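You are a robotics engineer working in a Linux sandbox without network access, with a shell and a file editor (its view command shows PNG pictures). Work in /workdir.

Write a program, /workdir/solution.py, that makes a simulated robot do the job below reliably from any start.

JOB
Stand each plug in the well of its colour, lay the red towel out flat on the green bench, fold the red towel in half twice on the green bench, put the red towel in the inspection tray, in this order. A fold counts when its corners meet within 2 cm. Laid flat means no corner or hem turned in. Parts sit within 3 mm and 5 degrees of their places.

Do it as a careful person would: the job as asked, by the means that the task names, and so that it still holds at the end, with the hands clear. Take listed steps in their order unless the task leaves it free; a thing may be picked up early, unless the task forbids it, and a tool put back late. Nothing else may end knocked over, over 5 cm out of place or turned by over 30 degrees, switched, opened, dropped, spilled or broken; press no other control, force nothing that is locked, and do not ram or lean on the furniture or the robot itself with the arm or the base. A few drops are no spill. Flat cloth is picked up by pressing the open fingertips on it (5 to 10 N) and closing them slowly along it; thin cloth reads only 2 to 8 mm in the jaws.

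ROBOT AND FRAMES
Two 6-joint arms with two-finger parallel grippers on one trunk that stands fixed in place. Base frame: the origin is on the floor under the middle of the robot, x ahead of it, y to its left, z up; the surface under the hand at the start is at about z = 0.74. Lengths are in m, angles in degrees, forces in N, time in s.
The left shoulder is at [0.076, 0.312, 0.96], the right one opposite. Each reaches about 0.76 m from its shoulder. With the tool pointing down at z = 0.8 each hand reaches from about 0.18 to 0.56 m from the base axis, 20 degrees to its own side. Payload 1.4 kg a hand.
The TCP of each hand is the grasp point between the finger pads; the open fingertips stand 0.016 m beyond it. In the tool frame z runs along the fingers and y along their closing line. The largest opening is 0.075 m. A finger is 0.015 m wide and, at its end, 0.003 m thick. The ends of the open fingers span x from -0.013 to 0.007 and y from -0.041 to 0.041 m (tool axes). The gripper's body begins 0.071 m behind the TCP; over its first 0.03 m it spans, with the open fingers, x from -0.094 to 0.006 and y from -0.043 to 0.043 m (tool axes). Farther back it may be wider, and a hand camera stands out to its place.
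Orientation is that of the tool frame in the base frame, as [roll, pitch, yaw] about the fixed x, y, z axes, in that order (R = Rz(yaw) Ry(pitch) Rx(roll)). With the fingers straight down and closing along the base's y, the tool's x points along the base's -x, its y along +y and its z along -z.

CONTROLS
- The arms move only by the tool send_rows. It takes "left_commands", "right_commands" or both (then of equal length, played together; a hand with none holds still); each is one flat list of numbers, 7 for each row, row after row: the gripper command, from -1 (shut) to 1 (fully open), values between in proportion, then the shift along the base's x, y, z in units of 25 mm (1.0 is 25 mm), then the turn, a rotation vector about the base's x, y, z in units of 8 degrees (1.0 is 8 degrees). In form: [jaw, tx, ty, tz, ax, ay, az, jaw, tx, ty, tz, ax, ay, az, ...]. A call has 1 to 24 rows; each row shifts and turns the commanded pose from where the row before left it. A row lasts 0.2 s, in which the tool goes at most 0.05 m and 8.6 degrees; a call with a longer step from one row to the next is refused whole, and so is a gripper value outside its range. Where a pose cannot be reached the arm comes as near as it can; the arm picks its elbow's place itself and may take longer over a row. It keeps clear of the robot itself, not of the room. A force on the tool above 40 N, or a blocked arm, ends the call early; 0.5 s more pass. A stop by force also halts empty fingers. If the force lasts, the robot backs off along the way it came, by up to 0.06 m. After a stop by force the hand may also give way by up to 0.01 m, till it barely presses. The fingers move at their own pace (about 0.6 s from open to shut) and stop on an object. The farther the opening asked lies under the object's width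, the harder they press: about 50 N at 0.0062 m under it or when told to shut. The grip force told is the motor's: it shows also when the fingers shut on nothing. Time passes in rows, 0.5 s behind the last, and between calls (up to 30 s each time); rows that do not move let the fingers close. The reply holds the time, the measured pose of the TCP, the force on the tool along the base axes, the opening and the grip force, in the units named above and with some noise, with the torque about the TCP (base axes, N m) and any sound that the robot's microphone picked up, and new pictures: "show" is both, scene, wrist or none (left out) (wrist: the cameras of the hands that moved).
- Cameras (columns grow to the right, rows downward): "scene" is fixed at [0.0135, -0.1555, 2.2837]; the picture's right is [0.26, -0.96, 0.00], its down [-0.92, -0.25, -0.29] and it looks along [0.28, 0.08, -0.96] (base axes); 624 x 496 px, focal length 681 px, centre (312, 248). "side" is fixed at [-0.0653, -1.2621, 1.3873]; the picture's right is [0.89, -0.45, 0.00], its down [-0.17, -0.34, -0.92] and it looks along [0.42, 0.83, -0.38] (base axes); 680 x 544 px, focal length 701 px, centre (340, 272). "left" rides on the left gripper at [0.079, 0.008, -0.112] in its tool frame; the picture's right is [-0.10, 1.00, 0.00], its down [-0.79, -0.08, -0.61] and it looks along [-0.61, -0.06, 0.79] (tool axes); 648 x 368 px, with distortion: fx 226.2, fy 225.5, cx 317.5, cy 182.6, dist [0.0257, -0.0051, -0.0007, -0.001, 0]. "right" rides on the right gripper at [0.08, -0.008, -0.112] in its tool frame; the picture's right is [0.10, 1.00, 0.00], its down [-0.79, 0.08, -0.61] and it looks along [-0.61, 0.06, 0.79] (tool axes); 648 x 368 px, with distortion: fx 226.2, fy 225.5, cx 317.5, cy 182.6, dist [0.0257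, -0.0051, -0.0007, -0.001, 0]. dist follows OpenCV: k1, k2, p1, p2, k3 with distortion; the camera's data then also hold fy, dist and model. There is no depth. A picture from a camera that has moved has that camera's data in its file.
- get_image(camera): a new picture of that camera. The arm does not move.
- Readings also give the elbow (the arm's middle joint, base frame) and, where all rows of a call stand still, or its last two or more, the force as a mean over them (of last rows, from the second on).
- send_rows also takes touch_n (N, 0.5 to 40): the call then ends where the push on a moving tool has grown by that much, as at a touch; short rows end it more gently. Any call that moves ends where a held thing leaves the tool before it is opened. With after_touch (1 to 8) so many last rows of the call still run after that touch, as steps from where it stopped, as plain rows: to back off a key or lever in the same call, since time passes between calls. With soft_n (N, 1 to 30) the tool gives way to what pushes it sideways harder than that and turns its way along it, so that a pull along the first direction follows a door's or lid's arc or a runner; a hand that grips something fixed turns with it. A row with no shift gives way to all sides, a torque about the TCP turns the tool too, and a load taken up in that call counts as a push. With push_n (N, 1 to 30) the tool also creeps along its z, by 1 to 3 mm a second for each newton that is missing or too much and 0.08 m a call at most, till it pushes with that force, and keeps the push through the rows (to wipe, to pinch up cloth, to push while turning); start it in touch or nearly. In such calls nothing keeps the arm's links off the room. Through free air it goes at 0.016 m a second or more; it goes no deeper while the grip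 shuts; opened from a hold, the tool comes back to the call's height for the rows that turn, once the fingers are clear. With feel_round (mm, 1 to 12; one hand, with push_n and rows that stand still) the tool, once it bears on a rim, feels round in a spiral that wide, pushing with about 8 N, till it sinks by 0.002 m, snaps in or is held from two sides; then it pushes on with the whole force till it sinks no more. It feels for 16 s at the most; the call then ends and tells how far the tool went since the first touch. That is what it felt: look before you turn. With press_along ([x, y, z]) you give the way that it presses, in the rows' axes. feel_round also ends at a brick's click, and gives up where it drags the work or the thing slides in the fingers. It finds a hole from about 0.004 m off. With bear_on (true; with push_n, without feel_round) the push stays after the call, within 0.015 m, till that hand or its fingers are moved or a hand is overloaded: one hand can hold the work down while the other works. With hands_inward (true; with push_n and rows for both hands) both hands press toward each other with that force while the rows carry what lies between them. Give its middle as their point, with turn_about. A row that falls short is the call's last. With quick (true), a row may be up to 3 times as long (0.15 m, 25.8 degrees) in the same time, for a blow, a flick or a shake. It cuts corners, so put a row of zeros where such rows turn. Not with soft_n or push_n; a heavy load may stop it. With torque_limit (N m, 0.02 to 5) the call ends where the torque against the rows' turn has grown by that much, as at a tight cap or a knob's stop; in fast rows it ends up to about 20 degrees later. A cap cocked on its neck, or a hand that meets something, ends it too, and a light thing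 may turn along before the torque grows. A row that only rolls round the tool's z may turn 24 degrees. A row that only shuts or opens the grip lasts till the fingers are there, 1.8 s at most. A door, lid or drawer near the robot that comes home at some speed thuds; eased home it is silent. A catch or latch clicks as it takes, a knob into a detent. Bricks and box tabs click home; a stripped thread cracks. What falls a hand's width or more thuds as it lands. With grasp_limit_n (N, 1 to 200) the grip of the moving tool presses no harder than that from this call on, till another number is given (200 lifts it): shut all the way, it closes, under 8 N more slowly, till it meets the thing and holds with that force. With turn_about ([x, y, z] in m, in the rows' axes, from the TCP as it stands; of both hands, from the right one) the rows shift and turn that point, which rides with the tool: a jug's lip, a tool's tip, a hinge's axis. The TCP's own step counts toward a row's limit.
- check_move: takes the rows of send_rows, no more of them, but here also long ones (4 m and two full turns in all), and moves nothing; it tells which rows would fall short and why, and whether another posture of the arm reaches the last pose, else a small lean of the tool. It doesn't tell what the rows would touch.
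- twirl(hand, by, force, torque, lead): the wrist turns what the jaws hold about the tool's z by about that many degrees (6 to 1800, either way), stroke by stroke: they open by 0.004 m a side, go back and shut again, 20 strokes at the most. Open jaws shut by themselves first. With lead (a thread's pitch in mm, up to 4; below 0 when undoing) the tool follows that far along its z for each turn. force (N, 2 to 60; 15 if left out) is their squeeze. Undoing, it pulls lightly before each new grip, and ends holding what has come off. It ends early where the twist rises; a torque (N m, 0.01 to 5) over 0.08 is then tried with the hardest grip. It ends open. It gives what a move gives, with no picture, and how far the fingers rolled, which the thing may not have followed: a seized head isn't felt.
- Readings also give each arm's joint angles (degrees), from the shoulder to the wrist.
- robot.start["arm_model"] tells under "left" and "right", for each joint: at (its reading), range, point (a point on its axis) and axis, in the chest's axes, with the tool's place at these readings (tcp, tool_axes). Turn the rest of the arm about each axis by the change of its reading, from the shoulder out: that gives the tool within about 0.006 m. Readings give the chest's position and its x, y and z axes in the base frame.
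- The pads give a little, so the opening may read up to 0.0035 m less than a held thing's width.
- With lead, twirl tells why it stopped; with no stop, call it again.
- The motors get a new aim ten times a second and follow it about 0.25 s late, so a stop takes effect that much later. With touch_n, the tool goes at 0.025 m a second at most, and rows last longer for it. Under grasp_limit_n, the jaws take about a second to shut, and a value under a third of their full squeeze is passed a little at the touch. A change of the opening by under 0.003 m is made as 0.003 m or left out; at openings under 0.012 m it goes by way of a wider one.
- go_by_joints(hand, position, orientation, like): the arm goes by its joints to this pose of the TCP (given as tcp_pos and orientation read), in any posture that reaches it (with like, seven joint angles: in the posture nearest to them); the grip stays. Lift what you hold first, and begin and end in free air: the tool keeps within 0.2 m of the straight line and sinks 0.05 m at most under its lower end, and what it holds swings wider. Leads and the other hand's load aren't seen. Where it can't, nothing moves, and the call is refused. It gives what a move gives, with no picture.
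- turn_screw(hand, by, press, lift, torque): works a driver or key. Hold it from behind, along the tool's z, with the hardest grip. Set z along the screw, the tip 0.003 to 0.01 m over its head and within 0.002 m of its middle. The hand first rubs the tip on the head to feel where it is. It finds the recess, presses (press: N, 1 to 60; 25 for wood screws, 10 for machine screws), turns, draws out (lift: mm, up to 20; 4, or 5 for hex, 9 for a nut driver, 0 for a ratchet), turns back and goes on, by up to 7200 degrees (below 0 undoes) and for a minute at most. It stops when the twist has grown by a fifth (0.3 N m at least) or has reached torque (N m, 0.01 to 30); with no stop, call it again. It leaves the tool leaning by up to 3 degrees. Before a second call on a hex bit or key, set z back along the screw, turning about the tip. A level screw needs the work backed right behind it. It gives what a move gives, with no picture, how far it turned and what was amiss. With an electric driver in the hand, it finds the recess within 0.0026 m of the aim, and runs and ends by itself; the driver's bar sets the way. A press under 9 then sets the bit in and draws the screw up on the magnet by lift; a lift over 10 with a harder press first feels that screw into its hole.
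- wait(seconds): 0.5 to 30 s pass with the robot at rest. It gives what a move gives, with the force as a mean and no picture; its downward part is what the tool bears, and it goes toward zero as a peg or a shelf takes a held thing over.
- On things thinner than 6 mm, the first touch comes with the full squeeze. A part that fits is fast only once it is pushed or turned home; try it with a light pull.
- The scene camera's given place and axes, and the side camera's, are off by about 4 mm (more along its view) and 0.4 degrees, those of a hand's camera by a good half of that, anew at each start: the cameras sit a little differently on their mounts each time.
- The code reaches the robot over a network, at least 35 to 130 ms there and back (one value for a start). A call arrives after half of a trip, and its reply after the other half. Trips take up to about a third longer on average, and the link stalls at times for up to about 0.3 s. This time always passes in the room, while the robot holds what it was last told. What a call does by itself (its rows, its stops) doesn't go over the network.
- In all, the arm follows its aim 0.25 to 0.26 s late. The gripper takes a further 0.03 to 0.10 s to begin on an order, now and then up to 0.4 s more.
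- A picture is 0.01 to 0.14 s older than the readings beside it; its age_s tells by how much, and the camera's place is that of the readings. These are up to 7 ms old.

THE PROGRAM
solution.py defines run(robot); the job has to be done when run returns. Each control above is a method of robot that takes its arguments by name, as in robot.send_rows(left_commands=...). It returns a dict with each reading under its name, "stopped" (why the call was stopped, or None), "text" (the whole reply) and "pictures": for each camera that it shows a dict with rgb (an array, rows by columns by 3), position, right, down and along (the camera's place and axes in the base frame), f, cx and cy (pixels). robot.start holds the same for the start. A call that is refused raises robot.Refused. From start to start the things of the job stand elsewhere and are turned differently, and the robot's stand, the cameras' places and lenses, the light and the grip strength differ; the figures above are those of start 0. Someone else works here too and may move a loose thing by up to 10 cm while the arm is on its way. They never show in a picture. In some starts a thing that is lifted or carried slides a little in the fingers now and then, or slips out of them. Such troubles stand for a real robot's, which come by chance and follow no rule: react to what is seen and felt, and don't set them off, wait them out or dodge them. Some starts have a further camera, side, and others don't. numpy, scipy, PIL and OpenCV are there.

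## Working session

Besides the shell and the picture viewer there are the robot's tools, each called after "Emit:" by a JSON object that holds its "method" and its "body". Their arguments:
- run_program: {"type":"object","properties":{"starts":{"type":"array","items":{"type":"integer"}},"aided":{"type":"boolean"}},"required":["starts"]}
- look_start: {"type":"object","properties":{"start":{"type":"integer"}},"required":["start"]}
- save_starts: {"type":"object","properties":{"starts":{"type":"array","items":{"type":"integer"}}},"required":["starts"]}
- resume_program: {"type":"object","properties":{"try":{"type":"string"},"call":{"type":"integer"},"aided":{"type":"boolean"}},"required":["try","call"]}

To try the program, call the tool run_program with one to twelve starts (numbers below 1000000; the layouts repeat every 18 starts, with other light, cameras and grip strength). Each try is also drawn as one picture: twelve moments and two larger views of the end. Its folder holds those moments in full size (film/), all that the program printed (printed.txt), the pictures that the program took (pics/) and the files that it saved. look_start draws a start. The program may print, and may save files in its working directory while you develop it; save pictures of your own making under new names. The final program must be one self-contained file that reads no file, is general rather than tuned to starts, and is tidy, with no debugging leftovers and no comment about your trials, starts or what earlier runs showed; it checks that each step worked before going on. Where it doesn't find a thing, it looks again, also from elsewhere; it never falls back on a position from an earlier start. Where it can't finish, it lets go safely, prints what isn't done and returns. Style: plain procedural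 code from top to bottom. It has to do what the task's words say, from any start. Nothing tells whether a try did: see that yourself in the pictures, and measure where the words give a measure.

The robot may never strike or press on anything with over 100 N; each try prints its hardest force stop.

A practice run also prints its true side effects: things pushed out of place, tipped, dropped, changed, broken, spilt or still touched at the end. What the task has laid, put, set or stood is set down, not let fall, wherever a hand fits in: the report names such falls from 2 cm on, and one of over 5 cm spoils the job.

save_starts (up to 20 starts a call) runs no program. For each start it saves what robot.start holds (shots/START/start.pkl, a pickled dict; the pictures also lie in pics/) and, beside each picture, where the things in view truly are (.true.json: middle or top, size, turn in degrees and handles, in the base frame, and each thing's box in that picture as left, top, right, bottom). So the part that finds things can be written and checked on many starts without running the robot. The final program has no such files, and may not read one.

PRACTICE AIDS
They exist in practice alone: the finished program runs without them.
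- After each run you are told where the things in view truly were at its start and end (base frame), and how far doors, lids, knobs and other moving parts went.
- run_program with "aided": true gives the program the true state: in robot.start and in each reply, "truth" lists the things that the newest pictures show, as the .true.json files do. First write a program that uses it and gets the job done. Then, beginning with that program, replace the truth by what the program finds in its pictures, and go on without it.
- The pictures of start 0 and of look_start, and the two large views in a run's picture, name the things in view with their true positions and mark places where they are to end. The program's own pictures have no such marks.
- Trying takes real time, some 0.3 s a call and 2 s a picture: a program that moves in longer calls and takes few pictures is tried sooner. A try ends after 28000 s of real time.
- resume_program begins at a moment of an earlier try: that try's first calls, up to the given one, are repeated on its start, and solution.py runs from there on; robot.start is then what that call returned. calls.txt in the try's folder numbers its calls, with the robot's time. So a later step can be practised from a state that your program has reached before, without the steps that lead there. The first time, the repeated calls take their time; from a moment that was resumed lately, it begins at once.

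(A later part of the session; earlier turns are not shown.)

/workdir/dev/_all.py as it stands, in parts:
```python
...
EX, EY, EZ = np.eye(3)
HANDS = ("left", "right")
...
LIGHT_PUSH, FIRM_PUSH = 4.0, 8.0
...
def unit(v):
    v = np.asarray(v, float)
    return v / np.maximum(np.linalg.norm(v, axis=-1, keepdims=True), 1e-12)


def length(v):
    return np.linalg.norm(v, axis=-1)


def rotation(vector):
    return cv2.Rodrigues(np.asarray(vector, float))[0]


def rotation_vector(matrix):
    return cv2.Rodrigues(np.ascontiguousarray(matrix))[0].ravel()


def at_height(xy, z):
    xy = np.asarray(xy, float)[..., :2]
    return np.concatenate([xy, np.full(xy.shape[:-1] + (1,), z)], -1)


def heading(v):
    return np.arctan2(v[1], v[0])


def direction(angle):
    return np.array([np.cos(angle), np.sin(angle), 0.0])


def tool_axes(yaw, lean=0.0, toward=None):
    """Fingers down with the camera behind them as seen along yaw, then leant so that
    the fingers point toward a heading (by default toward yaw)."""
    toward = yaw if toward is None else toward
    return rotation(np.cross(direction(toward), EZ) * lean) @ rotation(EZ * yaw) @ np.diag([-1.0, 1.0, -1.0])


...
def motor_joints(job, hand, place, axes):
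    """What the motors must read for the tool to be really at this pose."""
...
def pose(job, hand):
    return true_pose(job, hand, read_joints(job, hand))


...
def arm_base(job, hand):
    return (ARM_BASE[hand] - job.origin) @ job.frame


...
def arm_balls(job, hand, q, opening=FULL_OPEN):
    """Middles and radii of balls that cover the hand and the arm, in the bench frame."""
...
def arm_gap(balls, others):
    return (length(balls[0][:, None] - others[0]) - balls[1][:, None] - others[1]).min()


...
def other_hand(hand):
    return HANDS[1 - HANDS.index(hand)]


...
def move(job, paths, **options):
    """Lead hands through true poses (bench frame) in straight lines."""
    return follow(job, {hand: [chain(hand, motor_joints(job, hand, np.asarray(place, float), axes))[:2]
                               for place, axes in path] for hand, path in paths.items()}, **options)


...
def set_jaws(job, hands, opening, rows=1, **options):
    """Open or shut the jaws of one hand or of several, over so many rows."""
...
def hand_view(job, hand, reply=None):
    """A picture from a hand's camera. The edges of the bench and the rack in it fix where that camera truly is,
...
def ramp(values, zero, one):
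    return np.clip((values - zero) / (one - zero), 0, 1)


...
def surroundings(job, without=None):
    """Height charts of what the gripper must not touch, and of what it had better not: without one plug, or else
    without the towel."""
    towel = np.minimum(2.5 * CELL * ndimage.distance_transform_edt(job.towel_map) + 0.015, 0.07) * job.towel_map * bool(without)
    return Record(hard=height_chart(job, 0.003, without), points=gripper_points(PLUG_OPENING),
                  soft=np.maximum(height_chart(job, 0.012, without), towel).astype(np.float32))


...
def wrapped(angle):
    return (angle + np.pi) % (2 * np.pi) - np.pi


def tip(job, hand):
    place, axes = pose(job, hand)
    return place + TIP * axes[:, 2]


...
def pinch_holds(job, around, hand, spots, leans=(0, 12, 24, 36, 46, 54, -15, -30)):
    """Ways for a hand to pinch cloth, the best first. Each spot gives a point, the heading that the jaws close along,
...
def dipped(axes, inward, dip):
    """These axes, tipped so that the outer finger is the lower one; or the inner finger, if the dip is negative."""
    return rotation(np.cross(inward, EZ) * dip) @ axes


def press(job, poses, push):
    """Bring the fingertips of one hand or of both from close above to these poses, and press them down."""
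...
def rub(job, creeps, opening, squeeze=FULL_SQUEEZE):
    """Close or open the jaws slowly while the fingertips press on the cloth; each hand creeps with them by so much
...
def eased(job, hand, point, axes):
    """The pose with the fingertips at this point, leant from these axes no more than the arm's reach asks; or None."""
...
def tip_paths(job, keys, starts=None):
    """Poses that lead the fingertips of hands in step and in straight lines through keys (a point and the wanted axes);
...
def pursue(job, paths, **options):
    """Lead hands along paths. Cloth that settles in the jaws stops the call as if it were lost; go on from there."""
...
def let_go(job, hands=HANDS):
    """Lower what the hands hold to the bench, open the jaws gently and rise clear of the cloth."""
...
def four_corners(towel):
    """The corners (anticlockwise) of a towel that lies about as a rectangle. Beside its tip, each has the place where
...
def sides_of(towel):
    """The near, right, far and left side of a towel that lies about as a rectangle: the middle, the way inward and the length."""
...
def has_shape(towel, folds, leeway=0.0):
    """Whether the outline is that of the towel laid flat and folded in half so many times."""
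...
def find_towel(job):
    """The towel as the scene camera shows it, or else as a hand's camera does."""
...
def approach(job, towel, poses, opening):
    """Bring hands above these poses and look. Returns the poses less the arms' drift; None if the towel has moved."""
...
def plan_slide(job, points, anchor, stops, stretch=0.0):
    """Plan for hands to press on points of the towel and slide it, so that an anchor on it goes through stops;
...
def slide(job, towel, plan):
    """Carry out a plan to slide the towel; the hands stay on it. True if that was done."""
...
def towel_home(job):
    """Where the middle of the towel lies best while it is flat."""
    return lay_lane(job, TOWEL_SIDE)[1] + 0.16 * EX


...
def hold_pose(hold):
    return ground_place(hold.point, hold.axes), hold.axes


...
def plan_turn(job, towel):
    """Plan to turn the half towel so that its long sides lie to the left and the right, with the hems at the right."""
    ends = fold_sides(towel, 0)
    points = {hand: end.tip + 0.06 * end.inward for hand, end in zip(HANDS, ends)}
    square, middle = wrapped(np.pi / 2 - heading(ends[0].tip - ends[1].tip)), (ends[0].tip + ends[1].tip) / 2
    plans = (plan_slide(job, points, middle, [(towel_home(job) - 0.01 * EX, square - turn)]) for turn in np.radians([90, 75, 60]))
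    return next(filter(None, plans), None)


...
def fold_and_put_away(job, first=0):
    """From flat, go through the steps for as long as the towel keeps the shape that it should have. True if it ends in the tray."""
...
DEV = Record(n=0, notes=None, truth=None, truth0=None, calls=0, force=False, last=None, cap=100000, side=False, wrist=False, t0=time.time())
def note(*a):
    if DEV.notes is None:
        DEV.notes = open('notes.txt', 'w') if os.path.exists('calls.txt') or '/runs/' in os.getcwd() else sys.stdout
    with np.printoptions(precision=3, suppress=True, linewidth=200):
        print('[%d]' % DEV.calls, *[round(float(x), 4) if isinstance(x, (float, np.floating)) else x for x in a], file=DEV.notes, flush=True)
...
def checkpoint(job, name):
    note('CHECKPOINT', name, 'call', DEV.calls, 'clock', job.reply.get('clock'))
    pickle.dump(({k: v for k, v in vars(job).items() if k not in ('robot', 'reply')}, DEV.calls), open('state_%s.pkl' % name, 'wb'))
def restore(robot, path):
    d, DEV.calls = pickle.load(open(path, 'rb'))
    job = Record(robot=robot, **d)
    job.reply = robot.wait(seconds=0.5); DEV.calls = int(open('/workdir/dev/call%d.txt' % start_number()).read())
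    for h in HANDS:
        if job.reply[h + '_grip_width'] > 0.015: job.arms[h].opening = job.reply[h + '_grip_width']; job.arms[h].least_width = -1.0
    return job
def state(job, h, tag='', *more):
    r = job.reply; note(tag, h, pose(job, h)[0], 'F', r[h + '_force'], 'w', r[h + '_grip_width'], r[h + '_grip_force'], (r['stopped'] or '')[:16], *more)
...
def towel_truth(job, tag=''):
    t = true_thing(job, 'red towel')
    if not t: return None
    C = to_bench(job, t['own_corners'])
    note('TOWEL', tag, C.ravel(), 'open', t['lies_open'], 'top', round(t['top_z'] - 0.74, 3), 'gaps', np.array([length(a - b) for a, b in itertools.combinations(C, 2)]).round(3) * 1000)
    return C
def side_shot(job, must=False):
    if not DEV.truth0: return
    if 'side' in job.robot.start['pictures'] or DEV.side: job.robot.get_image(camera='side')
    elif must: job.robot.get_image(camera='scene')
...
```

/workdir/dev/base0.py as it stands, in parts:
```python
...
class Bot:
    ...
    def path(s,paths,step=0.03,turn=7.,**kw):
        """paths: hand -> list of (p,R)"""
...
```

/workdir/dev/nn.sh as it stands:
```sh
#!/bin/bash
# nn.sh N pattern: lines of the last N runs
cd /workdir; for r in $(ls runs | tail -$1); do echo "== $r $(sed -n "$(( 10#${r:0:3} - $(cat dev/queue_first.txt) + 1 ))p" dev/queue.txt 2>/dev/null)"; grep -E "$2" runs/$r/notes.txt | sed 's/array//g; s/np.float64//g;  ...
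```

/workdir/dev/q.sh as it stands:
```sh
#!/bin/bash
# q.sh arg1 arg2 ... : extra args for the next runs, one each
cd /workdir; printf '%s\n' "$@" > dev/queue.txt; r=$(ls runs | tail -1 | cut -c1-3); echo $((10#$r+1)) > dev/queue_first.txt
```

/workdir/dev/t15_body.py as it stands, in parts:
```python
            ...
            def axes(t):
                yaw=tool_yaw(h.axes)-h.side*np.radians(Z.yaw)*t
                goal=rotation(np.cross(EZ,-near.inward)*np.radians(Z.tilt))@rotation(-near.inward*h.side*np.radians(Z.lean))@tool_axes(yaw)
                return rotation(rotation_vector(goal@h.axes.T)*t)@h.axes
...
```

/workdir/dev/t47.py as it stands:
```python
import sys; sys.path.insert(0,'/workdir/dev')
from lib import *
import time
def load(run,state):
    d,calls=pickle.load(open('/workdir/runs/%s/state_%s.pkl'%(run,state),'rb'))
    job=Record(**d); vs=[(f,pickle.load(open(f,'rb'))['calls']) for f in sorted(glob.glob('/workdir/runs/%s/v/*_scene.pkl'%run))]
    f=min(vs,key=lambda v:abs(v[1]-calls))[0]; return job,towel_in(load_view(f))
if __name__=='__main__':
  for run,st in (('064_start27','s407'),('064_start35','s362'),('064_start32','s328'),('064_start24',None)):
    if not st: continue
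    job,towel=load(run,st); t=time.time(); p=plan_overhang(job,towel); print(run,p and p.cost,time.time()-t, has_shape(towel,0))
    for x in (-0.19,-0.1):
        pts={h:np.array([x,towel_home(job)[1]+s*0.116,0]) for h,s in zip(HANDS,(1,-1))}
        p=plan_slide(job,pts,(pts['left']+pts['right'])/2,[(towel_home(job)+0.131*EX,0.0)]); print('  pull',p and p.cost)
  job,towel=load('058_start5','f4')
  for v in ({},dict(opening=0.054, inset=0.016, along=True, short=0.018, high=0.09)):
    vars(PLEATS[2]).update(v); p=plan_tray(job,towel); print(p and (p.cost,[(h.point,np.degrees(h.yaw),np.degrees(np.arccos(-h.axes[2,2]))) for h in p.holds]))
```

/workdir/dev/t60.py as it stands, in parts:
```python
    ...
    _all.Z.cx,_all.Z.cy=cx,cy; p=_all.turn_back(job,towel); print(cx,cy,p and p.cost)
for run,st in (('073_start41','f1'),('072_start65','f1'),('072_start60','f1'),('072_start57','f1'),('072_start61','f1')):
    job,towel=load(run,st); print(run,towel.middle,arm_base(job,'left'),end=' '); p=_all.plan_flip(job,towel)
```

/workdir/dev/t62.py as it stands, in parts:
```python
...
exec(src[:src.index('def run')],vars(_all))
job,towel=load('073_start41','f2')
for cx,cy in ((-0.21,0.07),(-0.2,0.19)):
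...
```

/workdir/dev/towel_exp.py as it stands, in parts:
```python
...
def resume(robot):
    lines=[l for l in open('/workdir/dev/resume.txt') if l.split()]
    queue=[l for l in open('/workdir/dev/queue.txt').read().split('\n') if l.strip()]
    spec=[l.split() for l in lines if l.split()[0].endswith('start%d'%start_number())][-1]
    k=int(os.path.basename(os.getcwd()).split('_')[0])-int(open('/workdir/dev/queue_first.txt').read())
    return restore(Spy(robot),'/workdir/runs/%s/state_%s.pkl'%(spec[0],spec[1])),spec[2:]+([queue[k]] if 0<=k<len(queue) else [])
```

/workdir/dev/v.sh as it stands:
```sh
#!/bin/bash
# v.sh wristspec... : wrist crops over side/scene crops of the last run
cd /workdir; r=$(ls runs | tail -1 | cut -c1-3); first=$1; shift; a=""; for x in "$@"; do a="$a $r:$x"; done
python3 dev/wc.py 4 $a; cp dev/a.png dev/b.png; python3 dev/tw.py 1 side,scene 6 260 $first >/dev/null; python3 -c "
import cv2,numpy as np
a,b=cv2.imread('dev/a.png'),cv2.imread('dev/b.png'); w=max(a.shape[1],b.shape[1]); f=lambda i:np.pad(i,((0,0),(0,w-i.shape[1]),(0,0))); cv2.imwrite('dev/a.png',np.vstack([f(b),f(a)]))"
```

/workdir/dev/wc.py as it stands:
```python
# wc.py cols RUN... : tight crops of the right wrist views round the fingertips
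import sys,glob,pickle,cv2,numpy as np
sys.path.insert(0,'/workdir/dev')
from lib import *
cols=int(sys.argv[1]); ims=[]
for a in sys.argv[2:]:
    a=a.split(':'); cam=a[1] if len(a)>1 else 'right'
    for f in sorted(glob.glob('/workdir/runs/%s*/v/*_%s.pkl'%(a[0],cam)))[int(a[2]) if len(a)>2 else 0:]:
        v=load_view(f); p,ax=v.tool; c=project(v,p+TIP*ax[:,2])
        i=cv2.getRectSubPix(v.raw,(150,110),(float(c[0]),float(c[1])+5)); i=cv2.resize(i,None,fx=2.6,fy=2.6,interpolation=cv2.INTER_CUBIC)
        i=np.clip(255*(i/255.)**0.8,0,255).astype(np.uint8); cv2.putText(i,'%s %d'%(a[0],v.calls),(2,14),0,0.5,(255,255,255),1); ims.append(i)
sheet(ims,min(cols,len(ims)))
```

```bash
cd /workdir; cat > dev/t20_body.py <<'E'
Z=Record(opening=0.036, depth=0.024, inset=0.011, squeeze=200, dip=0.05, creep=0.5, tilt=0, low=0.014, ahead=0.0, wide=0.04, top=0.10, tray=False, go=0.0, rows=2, cx=-0.22, cy=None, ct=0.0,
         shots=True, hem_turns=(0,), fold_turns=(0,45,90), hem_leans=(0,12), slack=0.004, ends=(0,1), hands=HANDS, rise=0.004)
def turn_back(job, towel):
    near,right,far,left=sides_of(towel)
    points={'left':left.tip+0.06*left.inward,'right':right.tip+0.06*right.inward}; middle=(left.tip+right.tip)/2
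    return plan_slide(job,points,middle,[(np.array([Z.cx,Z.cy,0]),np.radians(Z.ct))],0.006)
def corner_ways(job,around,hand,corner,goal,side,turns,leans):
    way=unit(goal-corner); found=[]
    for turn in np.radians(turns):
        ahead,aside=np.interp(turn,[0,np.pi/4,np.pi/2],[Z.depth,0.8*Z.depth,Z.inset]),np.interp(turn,[0,np.pi/4,np.pi/2],[Z.inset,0.8*Z.depth,Z.depth])
        closing=np.cos(turn)*way+np.sin(turn)*side
        pin,end=corner+ahead*way+aside*side,goal-(ahead-Z.ahead)*way+(aside+Z.slack/2)*side
        spot=Record(point=pin-Z.opening/2*closing,closing=heading(closing),opening=Z.opening,cost=0.0)
        for lean in leans:
            for h in pinch_holds(job,around,hand,[spot],[lean]):
                spin=np.cross(side,way)*(2*turn if turn<1 else 0)
                for tilt in (Z.tilt,):
                    keys=[(at_height(pin+share*(end-pin),z),rotation(np.cross(EZ,way)*np.radians(tilt)*t)@rotation(spin*t)@h.axes) for share,z,t in ((0.02,0.03,0),(0.2,0.8*Z.top,0.2),(0.5,Z.top,0.5),(0.8,0.7*Z.top,0.9),(0.96,Z.low+0.015,1),(1,Z.low,1))]
                    poses=list(itertools.takewhile(bool,(eased(job,hand,*k) for k in keys)))
                    if len(poses)<len(keys): continue
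                    hold=Record(**{**vars(h),'axes':dipped(h.axes,closing,Z.dip)})
                    balls=[arm_balls(job,hand,motor_joints(job,hand,*p),o) for p,o in [(hold_pose(hold),Z.opening)]+[(p,0.01) for p in poses[:-1]]+[(poses[-1],Z.wide)]]
                    bent=length(rotation_vector(poses[-1][1]@keys[-1][1].T))
                    found.append(Record(cost=h.cost+(bent/0.4)**2+turn,hold=hold,keys=keys,balls=balls,turn=turn,lean=lean,land=poses[-1][1][:,2]))
    return found
def plan_flip(job,towel,hems=EX):
    around=surroundings(job)
    corners=sorted((c.meeting for c in four_corners(towel)),key=lambda c:-c@hems)
    hem,fold=(sorted(cs,key=lambda c:-c@np.cross(EZ,hems)) for cs in (corners[:2],corners[2:]))
    plans=[]
    for end in Z.ends:
        for hand in Z.hands:
            side=unit(fold[end]-hem[end])
            A=corner_ways(job,around,hand,hem[end],hem[1-end],side,Z.hem_turns,Z.hem_leans)
            B=A and corner_ways(job,around,other_hand(hand),fold[end],fold[1-end],-side,Z.fold_turns,(0,12,22,30,38,46,54,-15,-30))
            n=0
            for a,b in itertools.product(A,B):
                gap=min(arm_gap(x,y) for x,y in zip(a.balls,b.balls))
                if gap>0.004:
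                    n+=1; plans.append(Record(cost=2*a.cost+b.cost+3*ramp(gap,0.025,0.004),gap=gap,holds=[a.hold,b.hold],ways=(a,b),way=unit(hem[1-end]-hem[end]),keys={w.hold.hand:w.keys for w in (a,b)},starts={w.hold.hand:hold_pose(w.hold) for w in (a,b)}))
            note('  options',end,hand,len(A),len(B),n)
    for plan in sorted(plans,key=lambda p:p.cost)[:8]:
        plan.paths=tip_paths(job,plan.keys,plan.starts)
        if plan.paths:
            note('PLAN',plan.cost,plan.gap,plan.way,[(w.hold.hand,w.hold.point,round(np.degrees(w.turn)),round(np.degrees(wrapped(w.hold.yaw))),w.lean,w.land) for w in plan.ways])
            return plan
    note('NOPLAN',len(plans))
def shot(job,tag,hand=None):
    if Z.shots:
        if hand: hand_view(job,hand)
        side_shot(job,True); towel_truth(job,tag)
    [state(job,h,'  at',tip(job,h)) for h in HANDS]
def flip(job,towel):
    plan=plan_flip(job,towel); h=plan.holds[0].hand
    poses = approach(job, towel, plan.starts, Z.opening)
    creeps = {hold.hand: Z.creep * direction(hold.closing) for hold in plan.holds}
    press(job, poses, FIRM_PUSH); rub(job, creeps, 0.0, Z.squeeze)
    shot(job,'pinch',h); n=len(plan.paths[h])
    pursue(job,{k:p[:n//2] for k,p in plan.paths.items()},speed=0.10,rest=1); side_shot(job,True); towel_truth(job,'top')
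    pursue(job,{k:p[n//2:-1] for k,p in plan.paths.items()},speed=0.10,rest=1)
    for _ in range(2): move(job,{k:p[-1:] for k,p in plan.paths.items()},speed=0.06,rest=1)
    shot(job,'laid',h)
    set_jaws(job,HANDS,Z.wide,rows=Z.rows); shot(job,'opened',h)
    ends={k:pose(job,k) for k in HANDS}
    move(job,{k:[(p+Z.go*plan.way+up*EZ,a) for up in (0.01,0.07)] for k,(p,a) in ends.items()},speed=0.06); shot(job,'risen',h)
def run(robot):
    job,args=resume(robot)
    DEV.force=True
    for a in args:
        if "=" in a: exec(a,globals())
    note('Z',vars(Z))
    if Z.cy: towel=find_towel(job); slide(job,towel,turn_back(job,towel)); let_go(job)
    towel=find_towel(job); has_shape(towel,1); checkpoint(job,'h'); flip(job,towel); let_go(job)
    towel=find_towel(job); has_shape(towel,2); checkpoint(job,'q')
    if Z.tray: note('RESULT',fold_and_put_away(job,4))
E
cat > dev/t63.py <<'E'
import sys; sys.path.insert(0,'/workdir/dev')
from t47 import *
import _all
src=open('/workdir/dev/t20_body.py').read()
exec(src[:src.index('def run')],vars(_all))
for run,st in (('073_start41','f1'),('078_start41','h'),('072_start65','f1'),('072_start60','f1'),('072_start57','f1'),('072_start61','f1')):
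    job,towel=load(run,st); print(run,towel.middle,arm_base(job,'left')); t=time.time(); p=_all.plan_flip(job,towel); print(time.time()-t)
E
python3 dev/t63.py 2>&1 | sed 's/array//g; s/np.float64//g; s/  */ /g; s/0\.\([0-9][0-9][0-9]\)/.\1/g'| cut -c1-250
```

```text
073_start41 [-.201 .175 0. ] [-.532 .475 0.22 ]
[0] options 0 left 2 8 0
[0] options 0 right 0 0 0
[0] options 1 left 0 0 0
[0] options 1 right 2 8 0
[0] NOPLAN 0
.484971284866333
078_start41 [-.213 .073 0. ] [-.532 .475 0.22 ]
[0] options 0 left 2 13 0
[0] options 0 right 0 0 0
[0] options 1 left 0 0 0
[0] options 1 right 2 4 0
[0] NOPLAN 0
.5078961849212646
072_start65 [-.207 .063 0. ] [-.537 .329 0.22 ]
[0] options 0 left 2 8 0
[0] options 0 right 0 0 0
[0] options 1 left 0 0 0
[0] options 1 right 2 12 0
[0] NOPLAN 0
.5151278972625732
072_start60 [-.111 .072 0. ] [-.449 .373 0.22 ]
[0] options 0 left 2 9 0
[0] options 0 right 0 0 0
[0] options 1 left 0 0 0
[0] options 1 right 2 8 0
[0] NOPLAN 0
.48334598541259766
072_start57 [-.162 .059 0. ] [-.492 .325 0.22 ]
[0] options 0 left 2 8 0
[0] options 0 right 0 0 0
[0] options 1 left 0 0 0
[0] options 1 right 2 12 0
[0] NOPLAN 0
.520998477935791
072_start61 [-.214 .056 0. ] [-.544 .174 0.22 ]
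[0] options 0 left 2 0 0
[0] options 0 right 0 0 0
[0] options 1 left 1 4 0
[0] options 1 right 0 0 0
[0] NOPLAN 0
.5519826412200928
```

```bash
cd /workdir; cat > dev/t63.py <<'E'
import sys; sys.path.insert(0,'/workdir/dev')
from t47 import *
import _all
src=open('/workdir/dev/t20_body.py').read()
exec(src[:src.index('def run')],vars(_all)); Z=_all.Z
job,towel=load('073_start41','f1'); around=surroundings(job); hems=EX
corners=sorted((c.meeting for c in four_corners(towel)),key=lambda c:-c@hems)
hem,fold=(sorted(cs,key=lambda c:-c@np.cross(EZ,hems)) for cs in (corners[:2],corners[2:]))
for end,hand in ((0,'left'),(1,'right')):
    side=unit(fold[end]-hem[end])
    A=_all.corner_ways(job,around,hand,hem[end],hem[1-end],side,(0,45,90),(0,12,22))
    B=_all.corner_ways(job,around,other_hand(hand),fold[end],fold[1-end],-side,Z.fold_turns,(0,12,22,30,38,46,54,-15,-30))
    res=[]
    for a,b in itertools.product(A,B):
        g=np.array([arm_gap(x,y) for x,y in zip(a.balls,b.balls)]); k=np.argmin(g); x,y=a.balls[k],b.balls[k]
        D=length(x[0][:,None]-y[0])-x[1][:,None]-y[1]
        res.append((g.min(),[(round(np.degrees(w.turn)),round(np.degrees(wrapped(w.hold.yaw))),w.lean) for w in (a,b)],(g*1000).round(),np.unravel_index(D.argmin(),D.shape)))
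    for r in sorted(res,key=lambda r:-r[0])[:12]: print(hand,*r[1:])
    print([(round(np.degrees(w.turn)),round(np.degrees(wrapped(w.hold.yaw))),w.lean) for w in B])
E
python3 dev/t63.py 2>&1 | sed 's/array//g; s/np.float64//g; s/np.int64//g; s/  */ /g; s/0\.\([0-9][0-9][0-9]\)/.\1/g'| cut -c1-250
```

```text
left [(90, -90, 22), (45, 45, 46)] [80. 52. 38. 40. 37. 25. 16.] ((10), (9))
left [(90, -90, 12), (45, 45, 46)] [81. 52. 38. 24. 25. 15. 7.] ((10), (9))
left [(90, -90, 22), (45, 45, 38)] [70. 40. 39. 40. 24. 9. 4.] ((10), (9))
left [(90, -90, 22), (90, 90, 30)] [47. 11. 8. 4. 6. 0. 1.] ((10), (10))
left [(90, -90, 0), (45, 45, 46)] [64. 56. 22. 10. 6. -2. -5.] ((18), (16))
left [(90, -90, 12), (45, 45, 38)] [67. 43. 40. 24. 14. -4. -5.] ((10), (9))
left [(90, -90, 22), (45, 45, 30)] [ 57. 31. 26. 22. 12. -15. -15.] ((16), (14))
left [(90, -90, 12), (90, 90, 30)] [ 38. 5. 0. -15. -13. -12. -11.] ((16), (14))
left [(90, -90, 22), (90, 90, 22)] [ 39. 3. -2. -8. -16. -4. -3.] ((16), (14))
left [(90, -90, 22), (90, 90, 38)] [ 64. 22. 21. 19. 10. 6. -17.] ((6), (10))
left [(0, 0, 0), (90, 90, 46)] [ 10. -13. -23. -23. 1. 14. -10.] ((13), (6))
left [(90, -90, 0), (45, 45, 38)] [ 52. 41. 19. 10. -2. -13. -24.] ((16), (14))
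[(45, 45, 22), (45, 45, 30), (45, 45, 38), (45, 45, 46), (90, 90, 22), (90, 90, 30), (90, 90, 38), (90, 90, 46)]
right [(90, 91, 22), (45, -44, 46)] [68. 40. 34. 34. 29. 19. 7.] ((10), (6))
right [(90, 91, 12), (45, -44, 46)] [70. 40. 36. 27. 14. 5. -2.] ((10), (6))
right [(90, 91, 22), (45, -44, 38)] [58. 29. 29. 34. 17. 12. -3.] ((10), (6))
right [(90, 91, 22), (90, -89, 46)] [60. 16. 16. 16. 9. 8. -4.] ((10), (9))
right [(90, 91, 22), (90, -89, 38)] [58. 12. 12. 12. 3. 0. -6.] ((9), (10))
right [(90, 91, 22), (90, -89, 30)] [44. -2. -4. -5. -1. -5. -8.] ((10), (10))
right [(90, 91, 12), (45, -44, 38)] [ 62. 31. 30. 27. 6. -0. -13.] ((10), (6))
right [(90, 91, 0), (45, -44, 46)] [ 72. 44. 23. 13. -5. -14. -14.] ((19), (17))
right [(90, 91, 12), (90, -89, 46)] [ 58. 12. 12. 6. -5. -5. -16.] ((10), (9))
right [(90, 91, 12), (90, -89, 38)] [ 47. -1. -2. -9. -10. -12. -16.] ((10), (9))
right [(90, 91, 0), (45, -44, 38)] [ 56. 36. 19. 13. -9. -19. -22.] ((16), (16))
right [(90, 91, 22), (90, -89, 22)] [ 36. -11. -14. -18. -24. -13. -12.] ((16), (14))
[(45, -44, 22), (45, -44, 30), (45, -44, 38), (45, -44, 46), (90, -89, 22), (90, -89, 30), (90, -89, 38), (90, -89, 46)]
```

```bash
cd /workdir; python3 - <<'E'
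s=open('dev/t20_body.py').read()
s=s.replace("""                for tilt in (Z.tilt,):
                    keys=[(at_height(pin+share*(end-pin),z),rotation(np.cross(EZ,way)*np.radians(tilt)*t)@rotation(spin*t)@h.axes) for share,z,t in ((0.02,0.03,0),(0.2,0.8*Z.top,0.2),(0.5,Z.top,0.5),(0.8,0.7*Z.top,0.9),(0.96,Z.low+0.015,1),(1,Z.low,1))]""",
"""                for out in Z.outs:
                    land=rotation(np.cross(EZ,way)*np.radians(Z.tilt))@rotation(spin)@tool_axes(h.yaw,np.radians(out),heading(side))
                    keys=[(at_height(pin+share*(end-pin),z),rotation(rotation_vector(land@h.axes.T)*t)@h.axes) for share,z,t in ((0.02,0.03,0),(0.2,0.8*Z.top,0.4),(0.5,Z.top,0.7),(0.8,0.7*Z.top,1),(0.96,Z.low+0.015,1),(1,Z.low,1))]""")
s=s.replace("bent=length(rotation_vector(poses[-1][1]@keys[-1][1].T))","bent=np.arccos(min(1,-poses[-1][1][2,2]))")
s=s.replace("turn=turn,lean=lean,","turn=turn,lean=lean,out=out,").replace("w.lean,w.land","w.lean,w.out,w.land").replace("rise=0.004","outs=(0,15,30),hems=EX")
s=s.replace("""def plan_flip(job,towel,hems=EX):
    around=surroundings(job)
    corners=sorted((c.meeting for c in four_corners(towel)),key=lambda c:-c@hems)""","""def plan_flip(job,corners,hems):
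    around=surroundings(job)
    corners=sorted(corners,key=lambda c:-c@hems)""")
s=s.replace("plan=plan_flip(job,towel);","plan=plan_flip(job,[c.meeting for c in four_corners(towel)],Z.hems);").replace("            note('  options',end,hand,len(A),len(B),n)\n","")
open('dev/t20_body.py','w').write(s)
E
cat > dev/t63.py <<'E'
import sys; sys.path.insert(0,'/workdir/dev')
from t47 import *
import _all
src=open('/workdir/dev/t20_body.py').read()
exec(src[:src.index('def run')],vars(_all)); Z=_all.Z
for a in sys.argv[2:]: exec(a)
for run in sys.argv[1].split(','):
  job,towel=load(run,'f1'); job.towel_map=job.towel_map&False; home=towel_home(job); print(run,home,arm_base(job,'left'),job.leaflet and job.leaflet.foot)
  for th in (-90,-60,-30,0,30,60,90):
    hems=direction(np.radians(th)); mid=home-0.01*EX
    corners=[mid+a*0.088*hems+b*0.176*np.cross(EZ,hems) for a in (1,-1) for b in (1,-1)]
    print(th,end=' '); _all.plan_flip(job,corners,hems)
E
python3 dev/t63.py 073_start41,072_start60,072_start61 2>&1 | sed 's/array//g; s/np.float64//g; s/np.int64//g; s/  */ /g; s/0\.\([0-9][0-9][0-9]\)/.\1/g'| cut -c1-250
```

```text
073_start41 [-.155 .175 0. ] [-.532 .475 0.22 ] [ .103 -.081 0. ]
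-90 [0] NOPLAN 0
-60 [0] NOPLAN 0
-30 [0] PLAN 13.9173 .0065 [0.5 .866 0. ] [('right', ([-.183, -.011, 0. ]), 0, -30, 0, 0, ([ .465, 0.36 , -.809])), ('left', ([-.318, .073, 0. ]), 90, 60, -15, 15, ([ .224, -.129, -.966]))]
0 [0] NOPLAN 0
30 [0] PLAN 14.0261 .0074 [ 0.5 -.866 0. ] [('left', ([-.183, .361, 0. ]), 0, 30, 0, 15, ([ .369, -.589, -.719])), ('right', ([-.318, .277, 0. ]), 90, 120, 0, 30, ([ .433, 0.25 , -.866]))]
60 [0] NOPLAN 0
90 [0] NOPLAN 0
072_start60 [-0.14 .073 0. ] [-.449 .373 0.22 ] [.097 .005 0. ]
-90 [0] PLAN 25.0427 .0042 [-1. -0. 0.] [('right', ([ 0.02 , -.004, 0. ]), 0, 90, 12, 15, ([-.201, .259, -.945])), ('left', ([.015, .155, 0. ]), 90, 0, 30, 30, ([-.158, -.219, -.963]))]
-60 [0] NOPLAN 0
-30 [0] NOPLAN 0
0 [0] NOPLAN 0
30 [0] NOPLAN 0
60 [0] NOPLAN 0
90 [0] PLAN 31.5776 .0055 [-1. 0. 0.] [('left', ([0.02, 0.15, 0. ]), 0, 90, 0, 15, ([-.671, -.258, -.695])), ('right', ([ 0.02 , -.004, 0. ]), 0, 90, 38, 15, ([-.201, .259, -.945]))]
072_start61 [-.155 .061 0. ] [-.544 .174 0.22 ] [0.11 .036 0. ]
-90 [0] NOPLAN 0
-60 [0] NOPLAN 0
-30 [0] NOPLAN 0
0 [0] NOPLAN 0
30 [0] PLAN 13.4738 .0043 [ 0.5 -.866 0. ] [('left', ([-.183, .247, 0. ]), 0, 30, 0, 30, ([ 0.26 , -.526, -0.81 ])), ('right', ([-0.32 , .167, 0. ]), 45, 75, 38, 0, ([ .109, .087, -0.99 ]))]
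60 [0] NOPLAN 0
90 [0] NOPLAN 0
```

```bash
cd /workdir; cat > dev/t64.py <<'E'
import sys; sys.path.insert(0,'/workdir/dev')
from t47 import *
import _all
src=open('/workdir/dev/t20_body.py').read()
exec(src[:src.index('def run')],vars(_all)); Z=_all.Z
Z.outs=(0,15,30,40)
job,towel=load(sys.argv[1],'f1'); job.towel_map=job.towel_map&False; around=surroundings(job); mid=towel_home(job)+np.array([float(sys.argv[2]),float(sys.argv[3]),0]); hems=-EY
hem=[mid+0.088*hems+s*0.176*EX for s in (-1,1)]; fold=[h-0.176*hems for h in hem]
for end,hand in ((0,'right'),):
    side=unit(fold[end]-hem[end])
    A=_all.corner_ways(job,around,hand,hem[end],hem[1-end],side,(0,22,45),(0,12,22))
    B=_all.corner_ways(job,around,other_hand(hand),fold[end],fold[1-end],-side,Z.fold_turns,(0,12,22,30,38,46,54,-15,-30))
    res=[]
    d=lambda w:(round(np.degrees(w.turn)),round(np.degrees(wrapped(w.hold.yaw))),w.lean,w.out)
    for a,b in itertools.product(A,B):
        g=np.array([arm_gap(x,y) for x,y in zip(a.balls,b.balls)]); k=np.argmin(g); x,y=a.balls[k],b.balls[k]
        D=length(x[0][:,None]-y[0])-x[1][:,None]-y[1]
        res.append((g.min(),d(a),d(b),(g*1000).round(),np.unravel_index(D.argmin(),D.shape),a.land,b.land))
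    for r in sorted(res,key=lambda r:-r[0])[:8]: print(hand,*r[1:])
    for r in sorted([r for r in res if r[1][2]<=12 and r[1][0]==0],key=lambda r:-r[0])[:8]: print(hand,*r[1:])
    print(sorted({d(w)[:3] for w in A})); print(sorted({d(w)[:3] for w in B}))
E
python3 dev/t64.py 073_start41 0.0 0 2>&1 | sed 's/array//g; s/np.float64//g; s/np.int64//g; s/  */ /g; s/0\.\([0-9][0-9][0-9]\)/.\1/g'| cut -c1-450
```

```text
right (22, 112, 22, 40) (0, -90, 46, 40) [53. 56. 62. 64. 61. 63. 59.] ((6), (9)) [ .447 .462 -.766] [ .096 -.684 -.724]
right (0, 90, 22, 30) (0, -90, 46, 40) [51. 61. 63. 64. 65. 74. 76.] ((6), (9)) [ .109 .546 -0.83 ] [ .096 -.684 -.724]
right (0, 90, 22, 40) (0, -90, 46, 30) [51. 61. 63. 64. 66. 74. 79.] ((6), (9)) [ .096 .684 -.724] [ .162 -.569 -.806]
right (0, 90, 22, 40) (0, -90, 46, 40) [51. 61. 70. 77. 84. 90. 95.] ((6), (9)) [ .096 .684 -.724] [ .096 -.684 -.724]
right (22, 112, 22, 30) (90, 0, -30, 30) [56. 49. 54. 66. 79. 80. 64.] ((10), (10)) [ .347 0.36 -.866] [ .307 -.635 -.709]
right (22, 112, 22, 30) (90, 0, -30, 40) [56. 49. 60. 76. 86. 87. 72.] ((10), (10)) [ .347 0.36 -.866] [ .265 -.759 -.595]
right (22, 112, 22, 40) (90, 0, -30, 15) [56. 49. 53. 64. 74. 75. 65.] ((10), (10)) [ .447 .462 -.766] [ .404 -.436 -.804]
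right (22, 112, 22, 40) (90, 0, -30, 30) [56. 49. 62. 79. 95. 96. 80.] ((10), (10)) [ .447 .462 -.766] [ .307 -.635 -.709]
right (0, 90, 12, 15) (0, -90, 46, 40) [35. 46. 43. 42. 43. 51. 56.] ((6), (9)) [ .241 .361 -.901] [ .096 -.684 -.724]
right (0, 90, 12, 30) (0, -90, 46, 30) [35. 46. 45. 46. 47. 58. 60.] ((6), (9)) [ .109 .546 -0.83 ] [ .162 -.569 -.806]
right (0, 90, 12, 30) (0, -90, 46, 40) [35. 46. 52. 59. 65. 74. 76.] ((6), (9)) [ .109 .546 -0.83 ] [ .096 -.684 -.724]
right (0, 90, 12, 40) (0, -90, 46, 15) [35. 46. 40. 40. 47. 55. 56.] ((6), (9)) [ .096 .684 -.724] [ .241 -.361 -.901]
right (0, 90, 12, 40) (0, -90, 46, 30) [35. 46. 52. 59. 66. 74. 79.] ((6), (9)) [ .096 .684 -.724] [ .162 -.569 -.806]
right (0, 90, 12, 40) (0, -90, 46, 40) [35. 46. 59. 72. 84. 90. 95.] ((6), (9)) [ .096 .684 -.724] [ .096 -.684 -.724]
right (0, 90, 0, 15) (0, -90, 46, 40) [27. 27. 34. 37. 43. 51. 56.] ((10), (6)) [ .241 .361 -.901] [ .096 -.684 -.724]
right (0, 90, 0, 30) (0, -90, 46, 30) [27. 27. 34. 40. 47. 58. 60.] ((10), (6)) [ .109 .546 -0.83 ] [ .162 -.569 -.806]
[(0, 90, 0), (0, 90, 12), (0, 90, 22), (22, 112, 0), (22, 112, 12), (22, 112, 22), (45, 135, 0), (45, 135, 12), (45, 135, 22)]
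[(0, -90, -30), (0, -90, -15), (0, -90, 0), (0, -90, 12), (0, -90, 22), (0, -90, 30), (0, -90, 38), (0, -90, 46), (45, -135, -15), (45, -135, 0), (45, -135, 12), (45, -135, 22), (45, -135, 30), (45, -135, 38), (45, -135, 46), (90, 0, -30), (90, 0, -15), (90, 0, 0)]
```

```bash
cd /workdir; sed -i 's/\[(towel_home(job) - 0.01 \* EX, square - turn)\]/[(towel_home(job) + 0.008 * EX, square - turn)]/' src/76_fold.py; python3 - <<'E'
s=open('/workdir/dev/t20_body.py').read()
s=s.replace("outs=(0,15,30),hems=EX","outs=(0,15,30,40),hems=-EY,turn=False")
s=s.replace("    if Z.cy: towel","    if Z.turn: towel=find_towel(job); slide(job,towel,plan_turn(job,towel)); let_go(job)\n    if Z.cy: towel")
open('/workdir/dev/t20_body.py','w').write(s)
E
cat > dev/t63.py <<'E'
import sys; sys.path.insert(0,'/workdir/dev')
from t47 import *
import _all
src=open('/workdir/dev/t20_body.py').read()
exec(src[:src.index('def run')],vars(_all)); Z=_all.Z
for a in sys.argv[2:]: exec(a)
for run in sys.argv[1].split(','):
  job,towel=load(run,'f1'); job.towel_map=job.towel_map&False; home=towel_home(job); print(run,home,arm_base(job,'left'),job.leaflet and job.leaflet.foot)
  for th in (-90,90):
    hems=direction(np.radians(th)); mid=home+0.008*EX
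    corners=[mid+a*0.088*hems+b*0.176*np.cross(EZ,hems) for a in (1,-1) for b in (1,-1)]
    print(th,end=' '); _all.plan_flip(job,corners,hems)
E
python3 dev/t63.py 073_start41,072_start60,072_start61,072_start57,072_start65 2>&1 | sed 's/array//g; s/np.float64//g; s/np.int64//g; s/  */ /g; s/0\.\([0-9][0-9][0-9]\)/.\1/g'| cut -c1-250;  dev/go.sh t20_body.py 073_start41 f1 212 "Z.turn=True"; dev/q.sh ""
```

```text
073_start41 [-.155 .175 0. ] [-.532 .475 0.22 ] [ .103 -.081 0. ]
-90 [0] PLAN 11.3135 .0075 [1. 0. 0.] [('right', ([-.317, .098, 0. ]), 0, 90, 12, 15, ([ .242, 0.36 , -.901])), ('left', ([-.312, .257, 0. ]), 90, 0, -15, 0, ([ .486, -0.21 , -.848]))]
90 [0] PLAN 12.7018 .0255 [1. 0. 0.] [('left', ([-.317, .252, 0. ]), 0, -90, 12, 15, ([ .299, -.384, -.873])), ('right', ([-.317, .098, 0. ]), 0, 90, 38, 30, ([ .162, .568, -.807]))]
072_start60 [-0.14 .073 0. ] [-.449 .373 0.22 ] [.097 .005 0. ]
-90 [0] PLAN 31.1868 .0081 [-1. -0. 0.] [('right', ([ .038, -.004, 0. ]), 0, -90, 0, 30, ([-.352, .501, -.791])), ('left', ([.038, 0.15 , 0. ]), 0, -90, 38, 15, ([-.067, -.259, -.964]))]
90 [0] NOPLAN 0
072_start61 [-.155 .061 0. ] [-.544 .174 0.22 ] [0.11 .036 0. ]
-90 [0] PLAN 15.1794 .0175 [1. 0. 0.] [('right', ([-.317, -.016, 0. ]), 0, 90, 12, 15, ([ 0.43 , .582, -0.69 ])), ('left', ([-.317, .138, 0. ]), 0, 90, -30, 15, ([ .265, -.277, -.924]))]
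90 [0] PLAN 14.0227 .0063 [1. 0. 0.] [('left', ([-.317, .138, 0. ]), 0, -90, 12, 15, ([ .265, -.277, -.924])), ('right', ([-.317, -.016, 0. ]), 0, 90, 30, 15, ([ 0.43 , .582, -0.69 ]))]
072_start57 [-.155 .061 0. ] [-.492 .325 0.22 ] [.059 .034 0. ]
-90 [0] PLAN 12.7227 .0049 [1. 0. 0.] [('right', ([-.317, -.016, 0. ]), 0, 90, 12, 15, ([ .176, .351, -0.92 ])), ('left', ([-.317, .138, 0. ]), 0, -90, 22, 15, ([ .186, -.329, -.926]))]
90 [0] PLAN 12.0372 .0241 [1. 0. 0.] [('left', ([-.317, .138, 0. ]), 0, -90, 12, 0, ([ .258, -.098, -.961])), ('right', ([-.317, -.016, 0. ]), 0, 90, 30, 40, ([ 0. , .643, -.766]))]
072_start65 [-.155 .062 0. ] [-.537 .329 0.22 ] [.131 .033 0. ]
-90 [0] PLAN 1.705 .0159 [1. 0. 0.] [('right', ([-.317, -.015, 0. ]), 0, 90, 12, 15, ([ .292, .398, -.869])), ('left', ([-.312, .144, 0. ]), 90, 0, -15, 0, ([ .497, -.183, -.848]))]
90 [0] PLAN 11.1464 .0076 [1. 0. 0.] [('left', ([-.317, .139, 0. ]), 0, -90, 0, 0, ([ .384, -.135, -.914])), ('right', ([-.317, -.015, 0. ]), 0, 90, 30, 30, ([ .158, .576, -.802]))]
2626 solution.py
resume 073_start41 call 212
```

Emit:
{"method": "resume_program", "body": {"try": "073_start41", "call": 212, "aided": true}}

```text
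start 41: the program ran to its end; ended at 479 s after 60 calls; force stops 0; side effects: kt white on the floor; kt yellow on the floor; kt orange on the floor; kt green on the floor; kt blue on the floor; kt black on the floor; picture: runs/082_start41/film.png
truly, at the start (base frame, m): white setting plug middle [0.359, 0.187, 0.768], turned -33.0 degrees; yellow setting plug middle [0.316, 0.2, 0.768], turned -112.0 degrees; orange setting plug middle [0.542, 0.149, 0.768], turned 27.0 degrees; green setting plug middle [0.463, 0.13, 0.768], turned -95.0 degrees; blue setting plug middle [0.477, 0.247, 0.768], turned -91.0 degrees; black setting plug middle [0.356, 0.131, 0.768], turned -125.0 degrees; red towel middle [0.462, -0.087, 0.76], its own corners [[0.484, -0.096, 0.741], [0.523, -0.2, 0.755], [0.392, -0.033, 0.741], [0.467, 0.024, 0.741]], 21% lying open; green bench top [0.598, -0.18, 0.74], turned -90.0 degrees; inspection tray top [0.497, -0.47, 0.744], turned -90.0 degrees; inspection tray middle [0.458, -0.47, 0.752], turned -90.0 degrees
truly, at the end (base frame, m): white setting plug middle [0.026, 0.76, 0.009], turned -1.0 degrees; yellow setting plug middle [0.302, 0.302, 0.01], turned 57.0 degrees; green setting plug middle [0.081, 0.516, 0.012], turned 130.0 degrees; black setting plug middle [0.153, 0.713, 0.013], turned -10.0 degrees; red towel middle [0.565, 0.007, 0.745], its own corners [[0.628, -0.079, 0.741], [0.625, -0.082, 0.742], [0.577, -0.081, 0.747], [0.51, 0.023, 0.754]], 23% lying open; green bench top [0.598, -0.18, 0.74], turned -90.0 degrees; inspection tray top [0.497, -0.47, 0.744], turned -90.0 degrees; inspection tray middle [0.458, -0.47, 0.752], turned -90.0 degrees
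```

```bash
cd /workdir; dev/nn.sh 1 "PLAN|TOWEL|pinched|SHAPE| at |CHECKP"; dev/v.sh 3 right:2
```

```text
== 082_start41 
[214] TOWEL look [-.118 0.35 .001 -.113 .348 .002 -.115 -.003 .001 -.113 .002 .001] open 0.5 top 0.01 gaps [ 5. 353. 348. 351. 346. 5.]
[233] TOWEL look [ .031 .093 .001 .029 .088 .001 -.323 .088 .001 -.318 .086 .001] open 0.5 top 0.01 gaps [ 5. 354. 349. 352. 347. 5.]
[234] SHAPE 1 .496 [172.05 175.211 35.606 358.067] 5.4376
[234] CHECKPOINT h call 234 clock 427.1
[234] PLAN 12.0517 .0044 [1. 0.01 0. ] [('right', ([-.315, .099, 0. ]), 0, 91, 12, 0, ([ .374, .159, -.914])), ('left', ([-.313, .254, 0. ]), 90, 1, -15, 15, ([ .412, -.4
[250] pinched right [-.299 .105 .019] F [-1.9, -1.8, 9.9] w .0019 57.2 [-.299 .108 .003]
[250] pinched left [-.326 .238 .019] F [0.2, 2.5, 9.7] w .0022 47.9 [-.331 .237 .003]
[252] TOWEL pinch [ .022 0.1 .001 .019 .096 .001 -.301 .094 .013 -.305 .089 0. ] open 0.48 top .019 gaps [ 5. 323. 327. 320. 324. 14.]
[252] at left [-.326 .238 .019] F [0.2, 2.5, 9.7] w .0022 47.9 [-.331 .237 .003]
[252] at right [-.299 .105 .019] F [-1.9, -1.8, 9.9] w .0019 57.2 [-.299 .108 .003]
[254] TOWEL top [ .022 0.1 .001 0.02 .096 .001 -.162 .088 .106 -.239 .187 .001] open 0.34 top .106 gaps [ 4. 212. 275. 210. 275. 164.]
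[259] TOWEL laid [ .032 0.1 .001 0.03 .096 .001 .002 .092 .025 -.089 0.2 .014] open 0.24 top .029 gaps [ 4. 39. 158. 37. 159. 142.]
[259] at left [.017 .247 .027] F [-2.5, 0.6, 0.6] w .0022 48.3 [.023 0.24 .014]
[259] at right [.002 .102 0.03 ] F [-3.9, -1.1, 0.5] w .0015 56.4 [.008 .105 .016]
[262] TOWEL opened [ 0.03 0.1 .002 .027 .098 .002 -.017 .098 .019 -.088 .203 .014] open 0.23 top .035 gaps [ 4. 50. 157. 47. 156. 127.]
[262] at left [.018 .245 .029] F [1.6, -0.5, 2.0] w 0.04 0.1 [.025 .238 .016]
[262] at right [.001 0.1 .028] F [1.5, 0.6, -0.2] w .0397 0.1 [.007 .103 .013]
[265] TOWEL risen [ 0.03 .101 .001 .027 .098 .002 -.021 .099 .007 -.088 .203 .014] open 0.23 top .035 gaps [ 4. 51. 157. 48. 156. 124.]
[265] at left [.016 .247 .093] F [0.0, 0.2, -0.6] w 0.04 0.1 [.023 0.24 0.08 ]
[265] at right [.003 .101 .097] F [0.5, 0.5, -1.5] w .0397 0.0 [.009 .103 .082]
[271] TOWEL look [ 0.03 .101 .001 .027 .098 .002 -.021 .099 .007 -.088 .203 .014] open 0.23 top .035 gaps [ 4. 51. 157. 48. 156. 124.]
[272] SHAPE 2 0.22 [139.283 165.544 17.867 192.205] 18.5647
[272] CHECKPOINT q call 272 clock 478.6
```

View /workdir/dev/a.png

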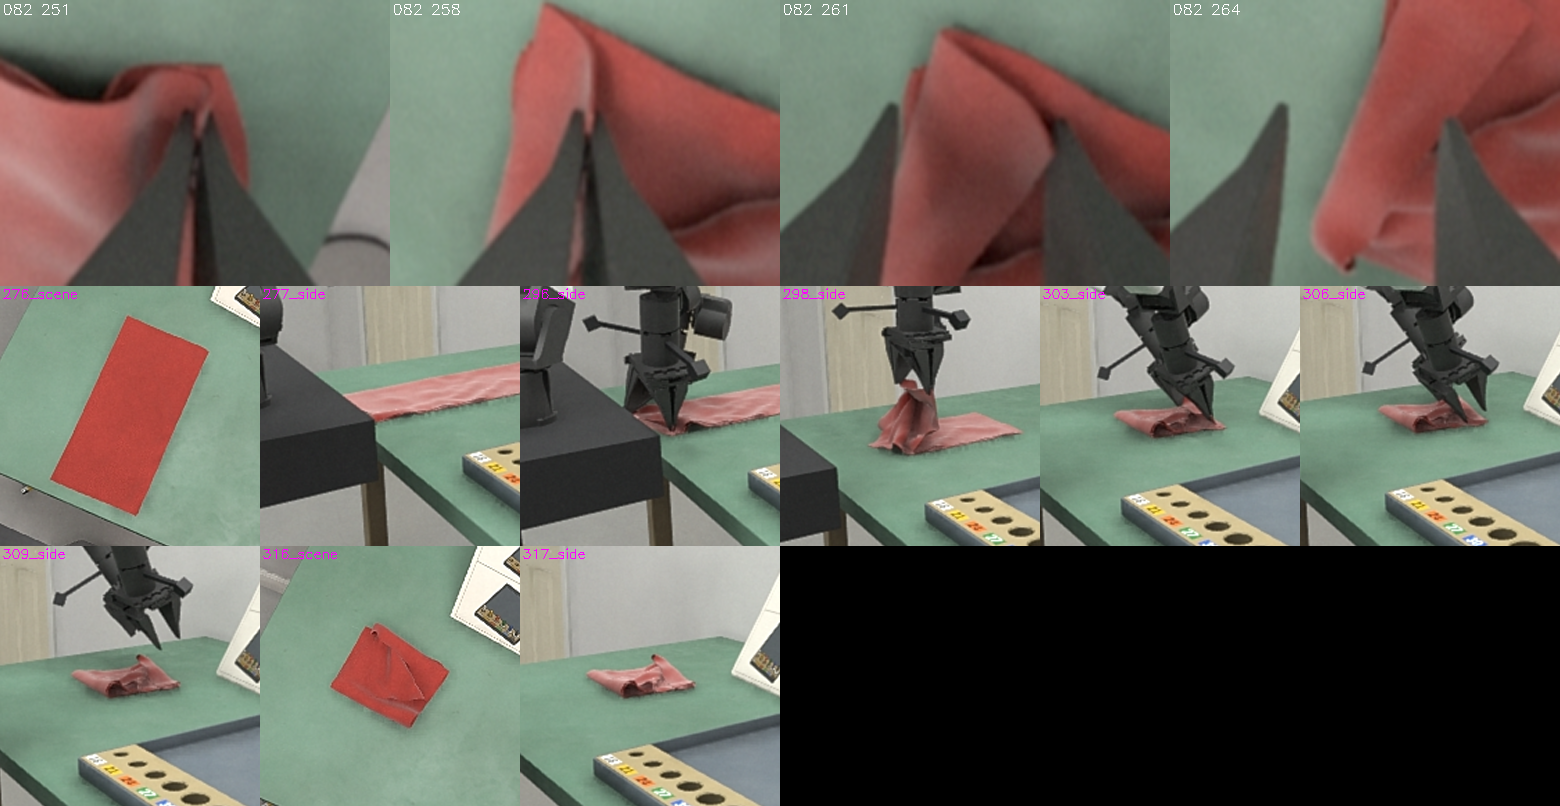

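```bash
cd /workdir; for r in $(ls runs | grep -E "^0(4[0-9]|5[0-9])_"); do echo "$r $(grep -E 'TOWEL' runs/$r/notes.txt | tail -1 | sed 's/.*open/open/; s/  */ /g') | $(grep -E 'pinched right' runs/$r/notes.txt | head -1 | sed 's/.* w /w /' | cut -c1-16) $(ls runs/$r/pics | grep -c png)"; done; cat dev/t12_body.py | cut -c1-220 | head -60
```

```text
040_start5 open 0.38 top 0.078 gaps [ 9. 282. 273. 283. 274. 11.] |  13
041_start5 open 0.3 top 0.041 gaps [142. 205. 21. 131. 157. 208.] |  10
042_start5 open 0.46 top 0.016 gaps [ 9. 347. 339. 347. 339. 11.] |  7
043_start5 open 0.35 top 0.039 gaps [173. 225. 34. 146. 151. 191.] |  10
044_start5 open 0.26 top 0.03 gaps [17. 34. 15. 22. 14. 21.] |  10
045_start5 open 0.25 top 0.031 gaps [26. 14. 7. 12. 20. 8.] |  8
046_start5 open 0.27 top 0.031 gaps [26. 22. 21. 26. 31. 7.] |  8
047_start5 open 0.26 top 0.029 gaps [21. 11. 17. 13. 35. 23.] |  8
048_start5  |  2
049_start5 open 0.5 top 0.015 gaps [ 9. 352. 349. 352. 350. 7.] |  5
050_start5 open 0.27 top 0.035 gaps [ 8. 32. 34. 29. 31. 28.] |  13
051_start5 open 0.29 top 0.029 gaps [243. 86. 99. 195. 199. 18.] |  17
052_start5 open 0.25 top 0.029 gaps [22. 13. 13. 9. 12. 6.] |  19
053_start5 open 0.27 top 0.04 gaps [99. 69. 28. 93. 99. 88.] | w 0.0088 34.0  [ 19
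054_start5 open 0.3 top 0.045 gaps [105. 80. 33. 56. 114. 95.] | w 0.0163 2.1  [  21
055_start5  |  30
056_start5 open 0.5 top 0.015 gaps [ 9. 354. 351. 355. 352. 8.] |  13
057_start5 open 0.13 top 0.194 gaps [ 39. 89. 93. 106. 113. 9.] | w 0.0104 33.8  [ 8
058_start5 open 0.28 top 0.03 gaps [51. 32. 24. 37. 43. 10.] | w 0.0088 32.1 st 20
059_start5 open 0.25 top 0.072 gaps [10. 35. 21. 30. 18. 23.] | w 0.002 34.6  [- 16
def run(robot):
    job,args=resume(robot)
    DEV.force='force' in args
    for a in args:
        if "=" in a: exec(a,globals())
    first=int(args[0])
    if first<3:
        DEV.last=3; fold_and_put_away(job,first); DEV.last=None
    note('RESULT',fold_and_put_away(job,4))grep: runs/048_start5/notes.txt: No such file or directory
grep: runs/048_start5/notes.txt: No such file or directory
```

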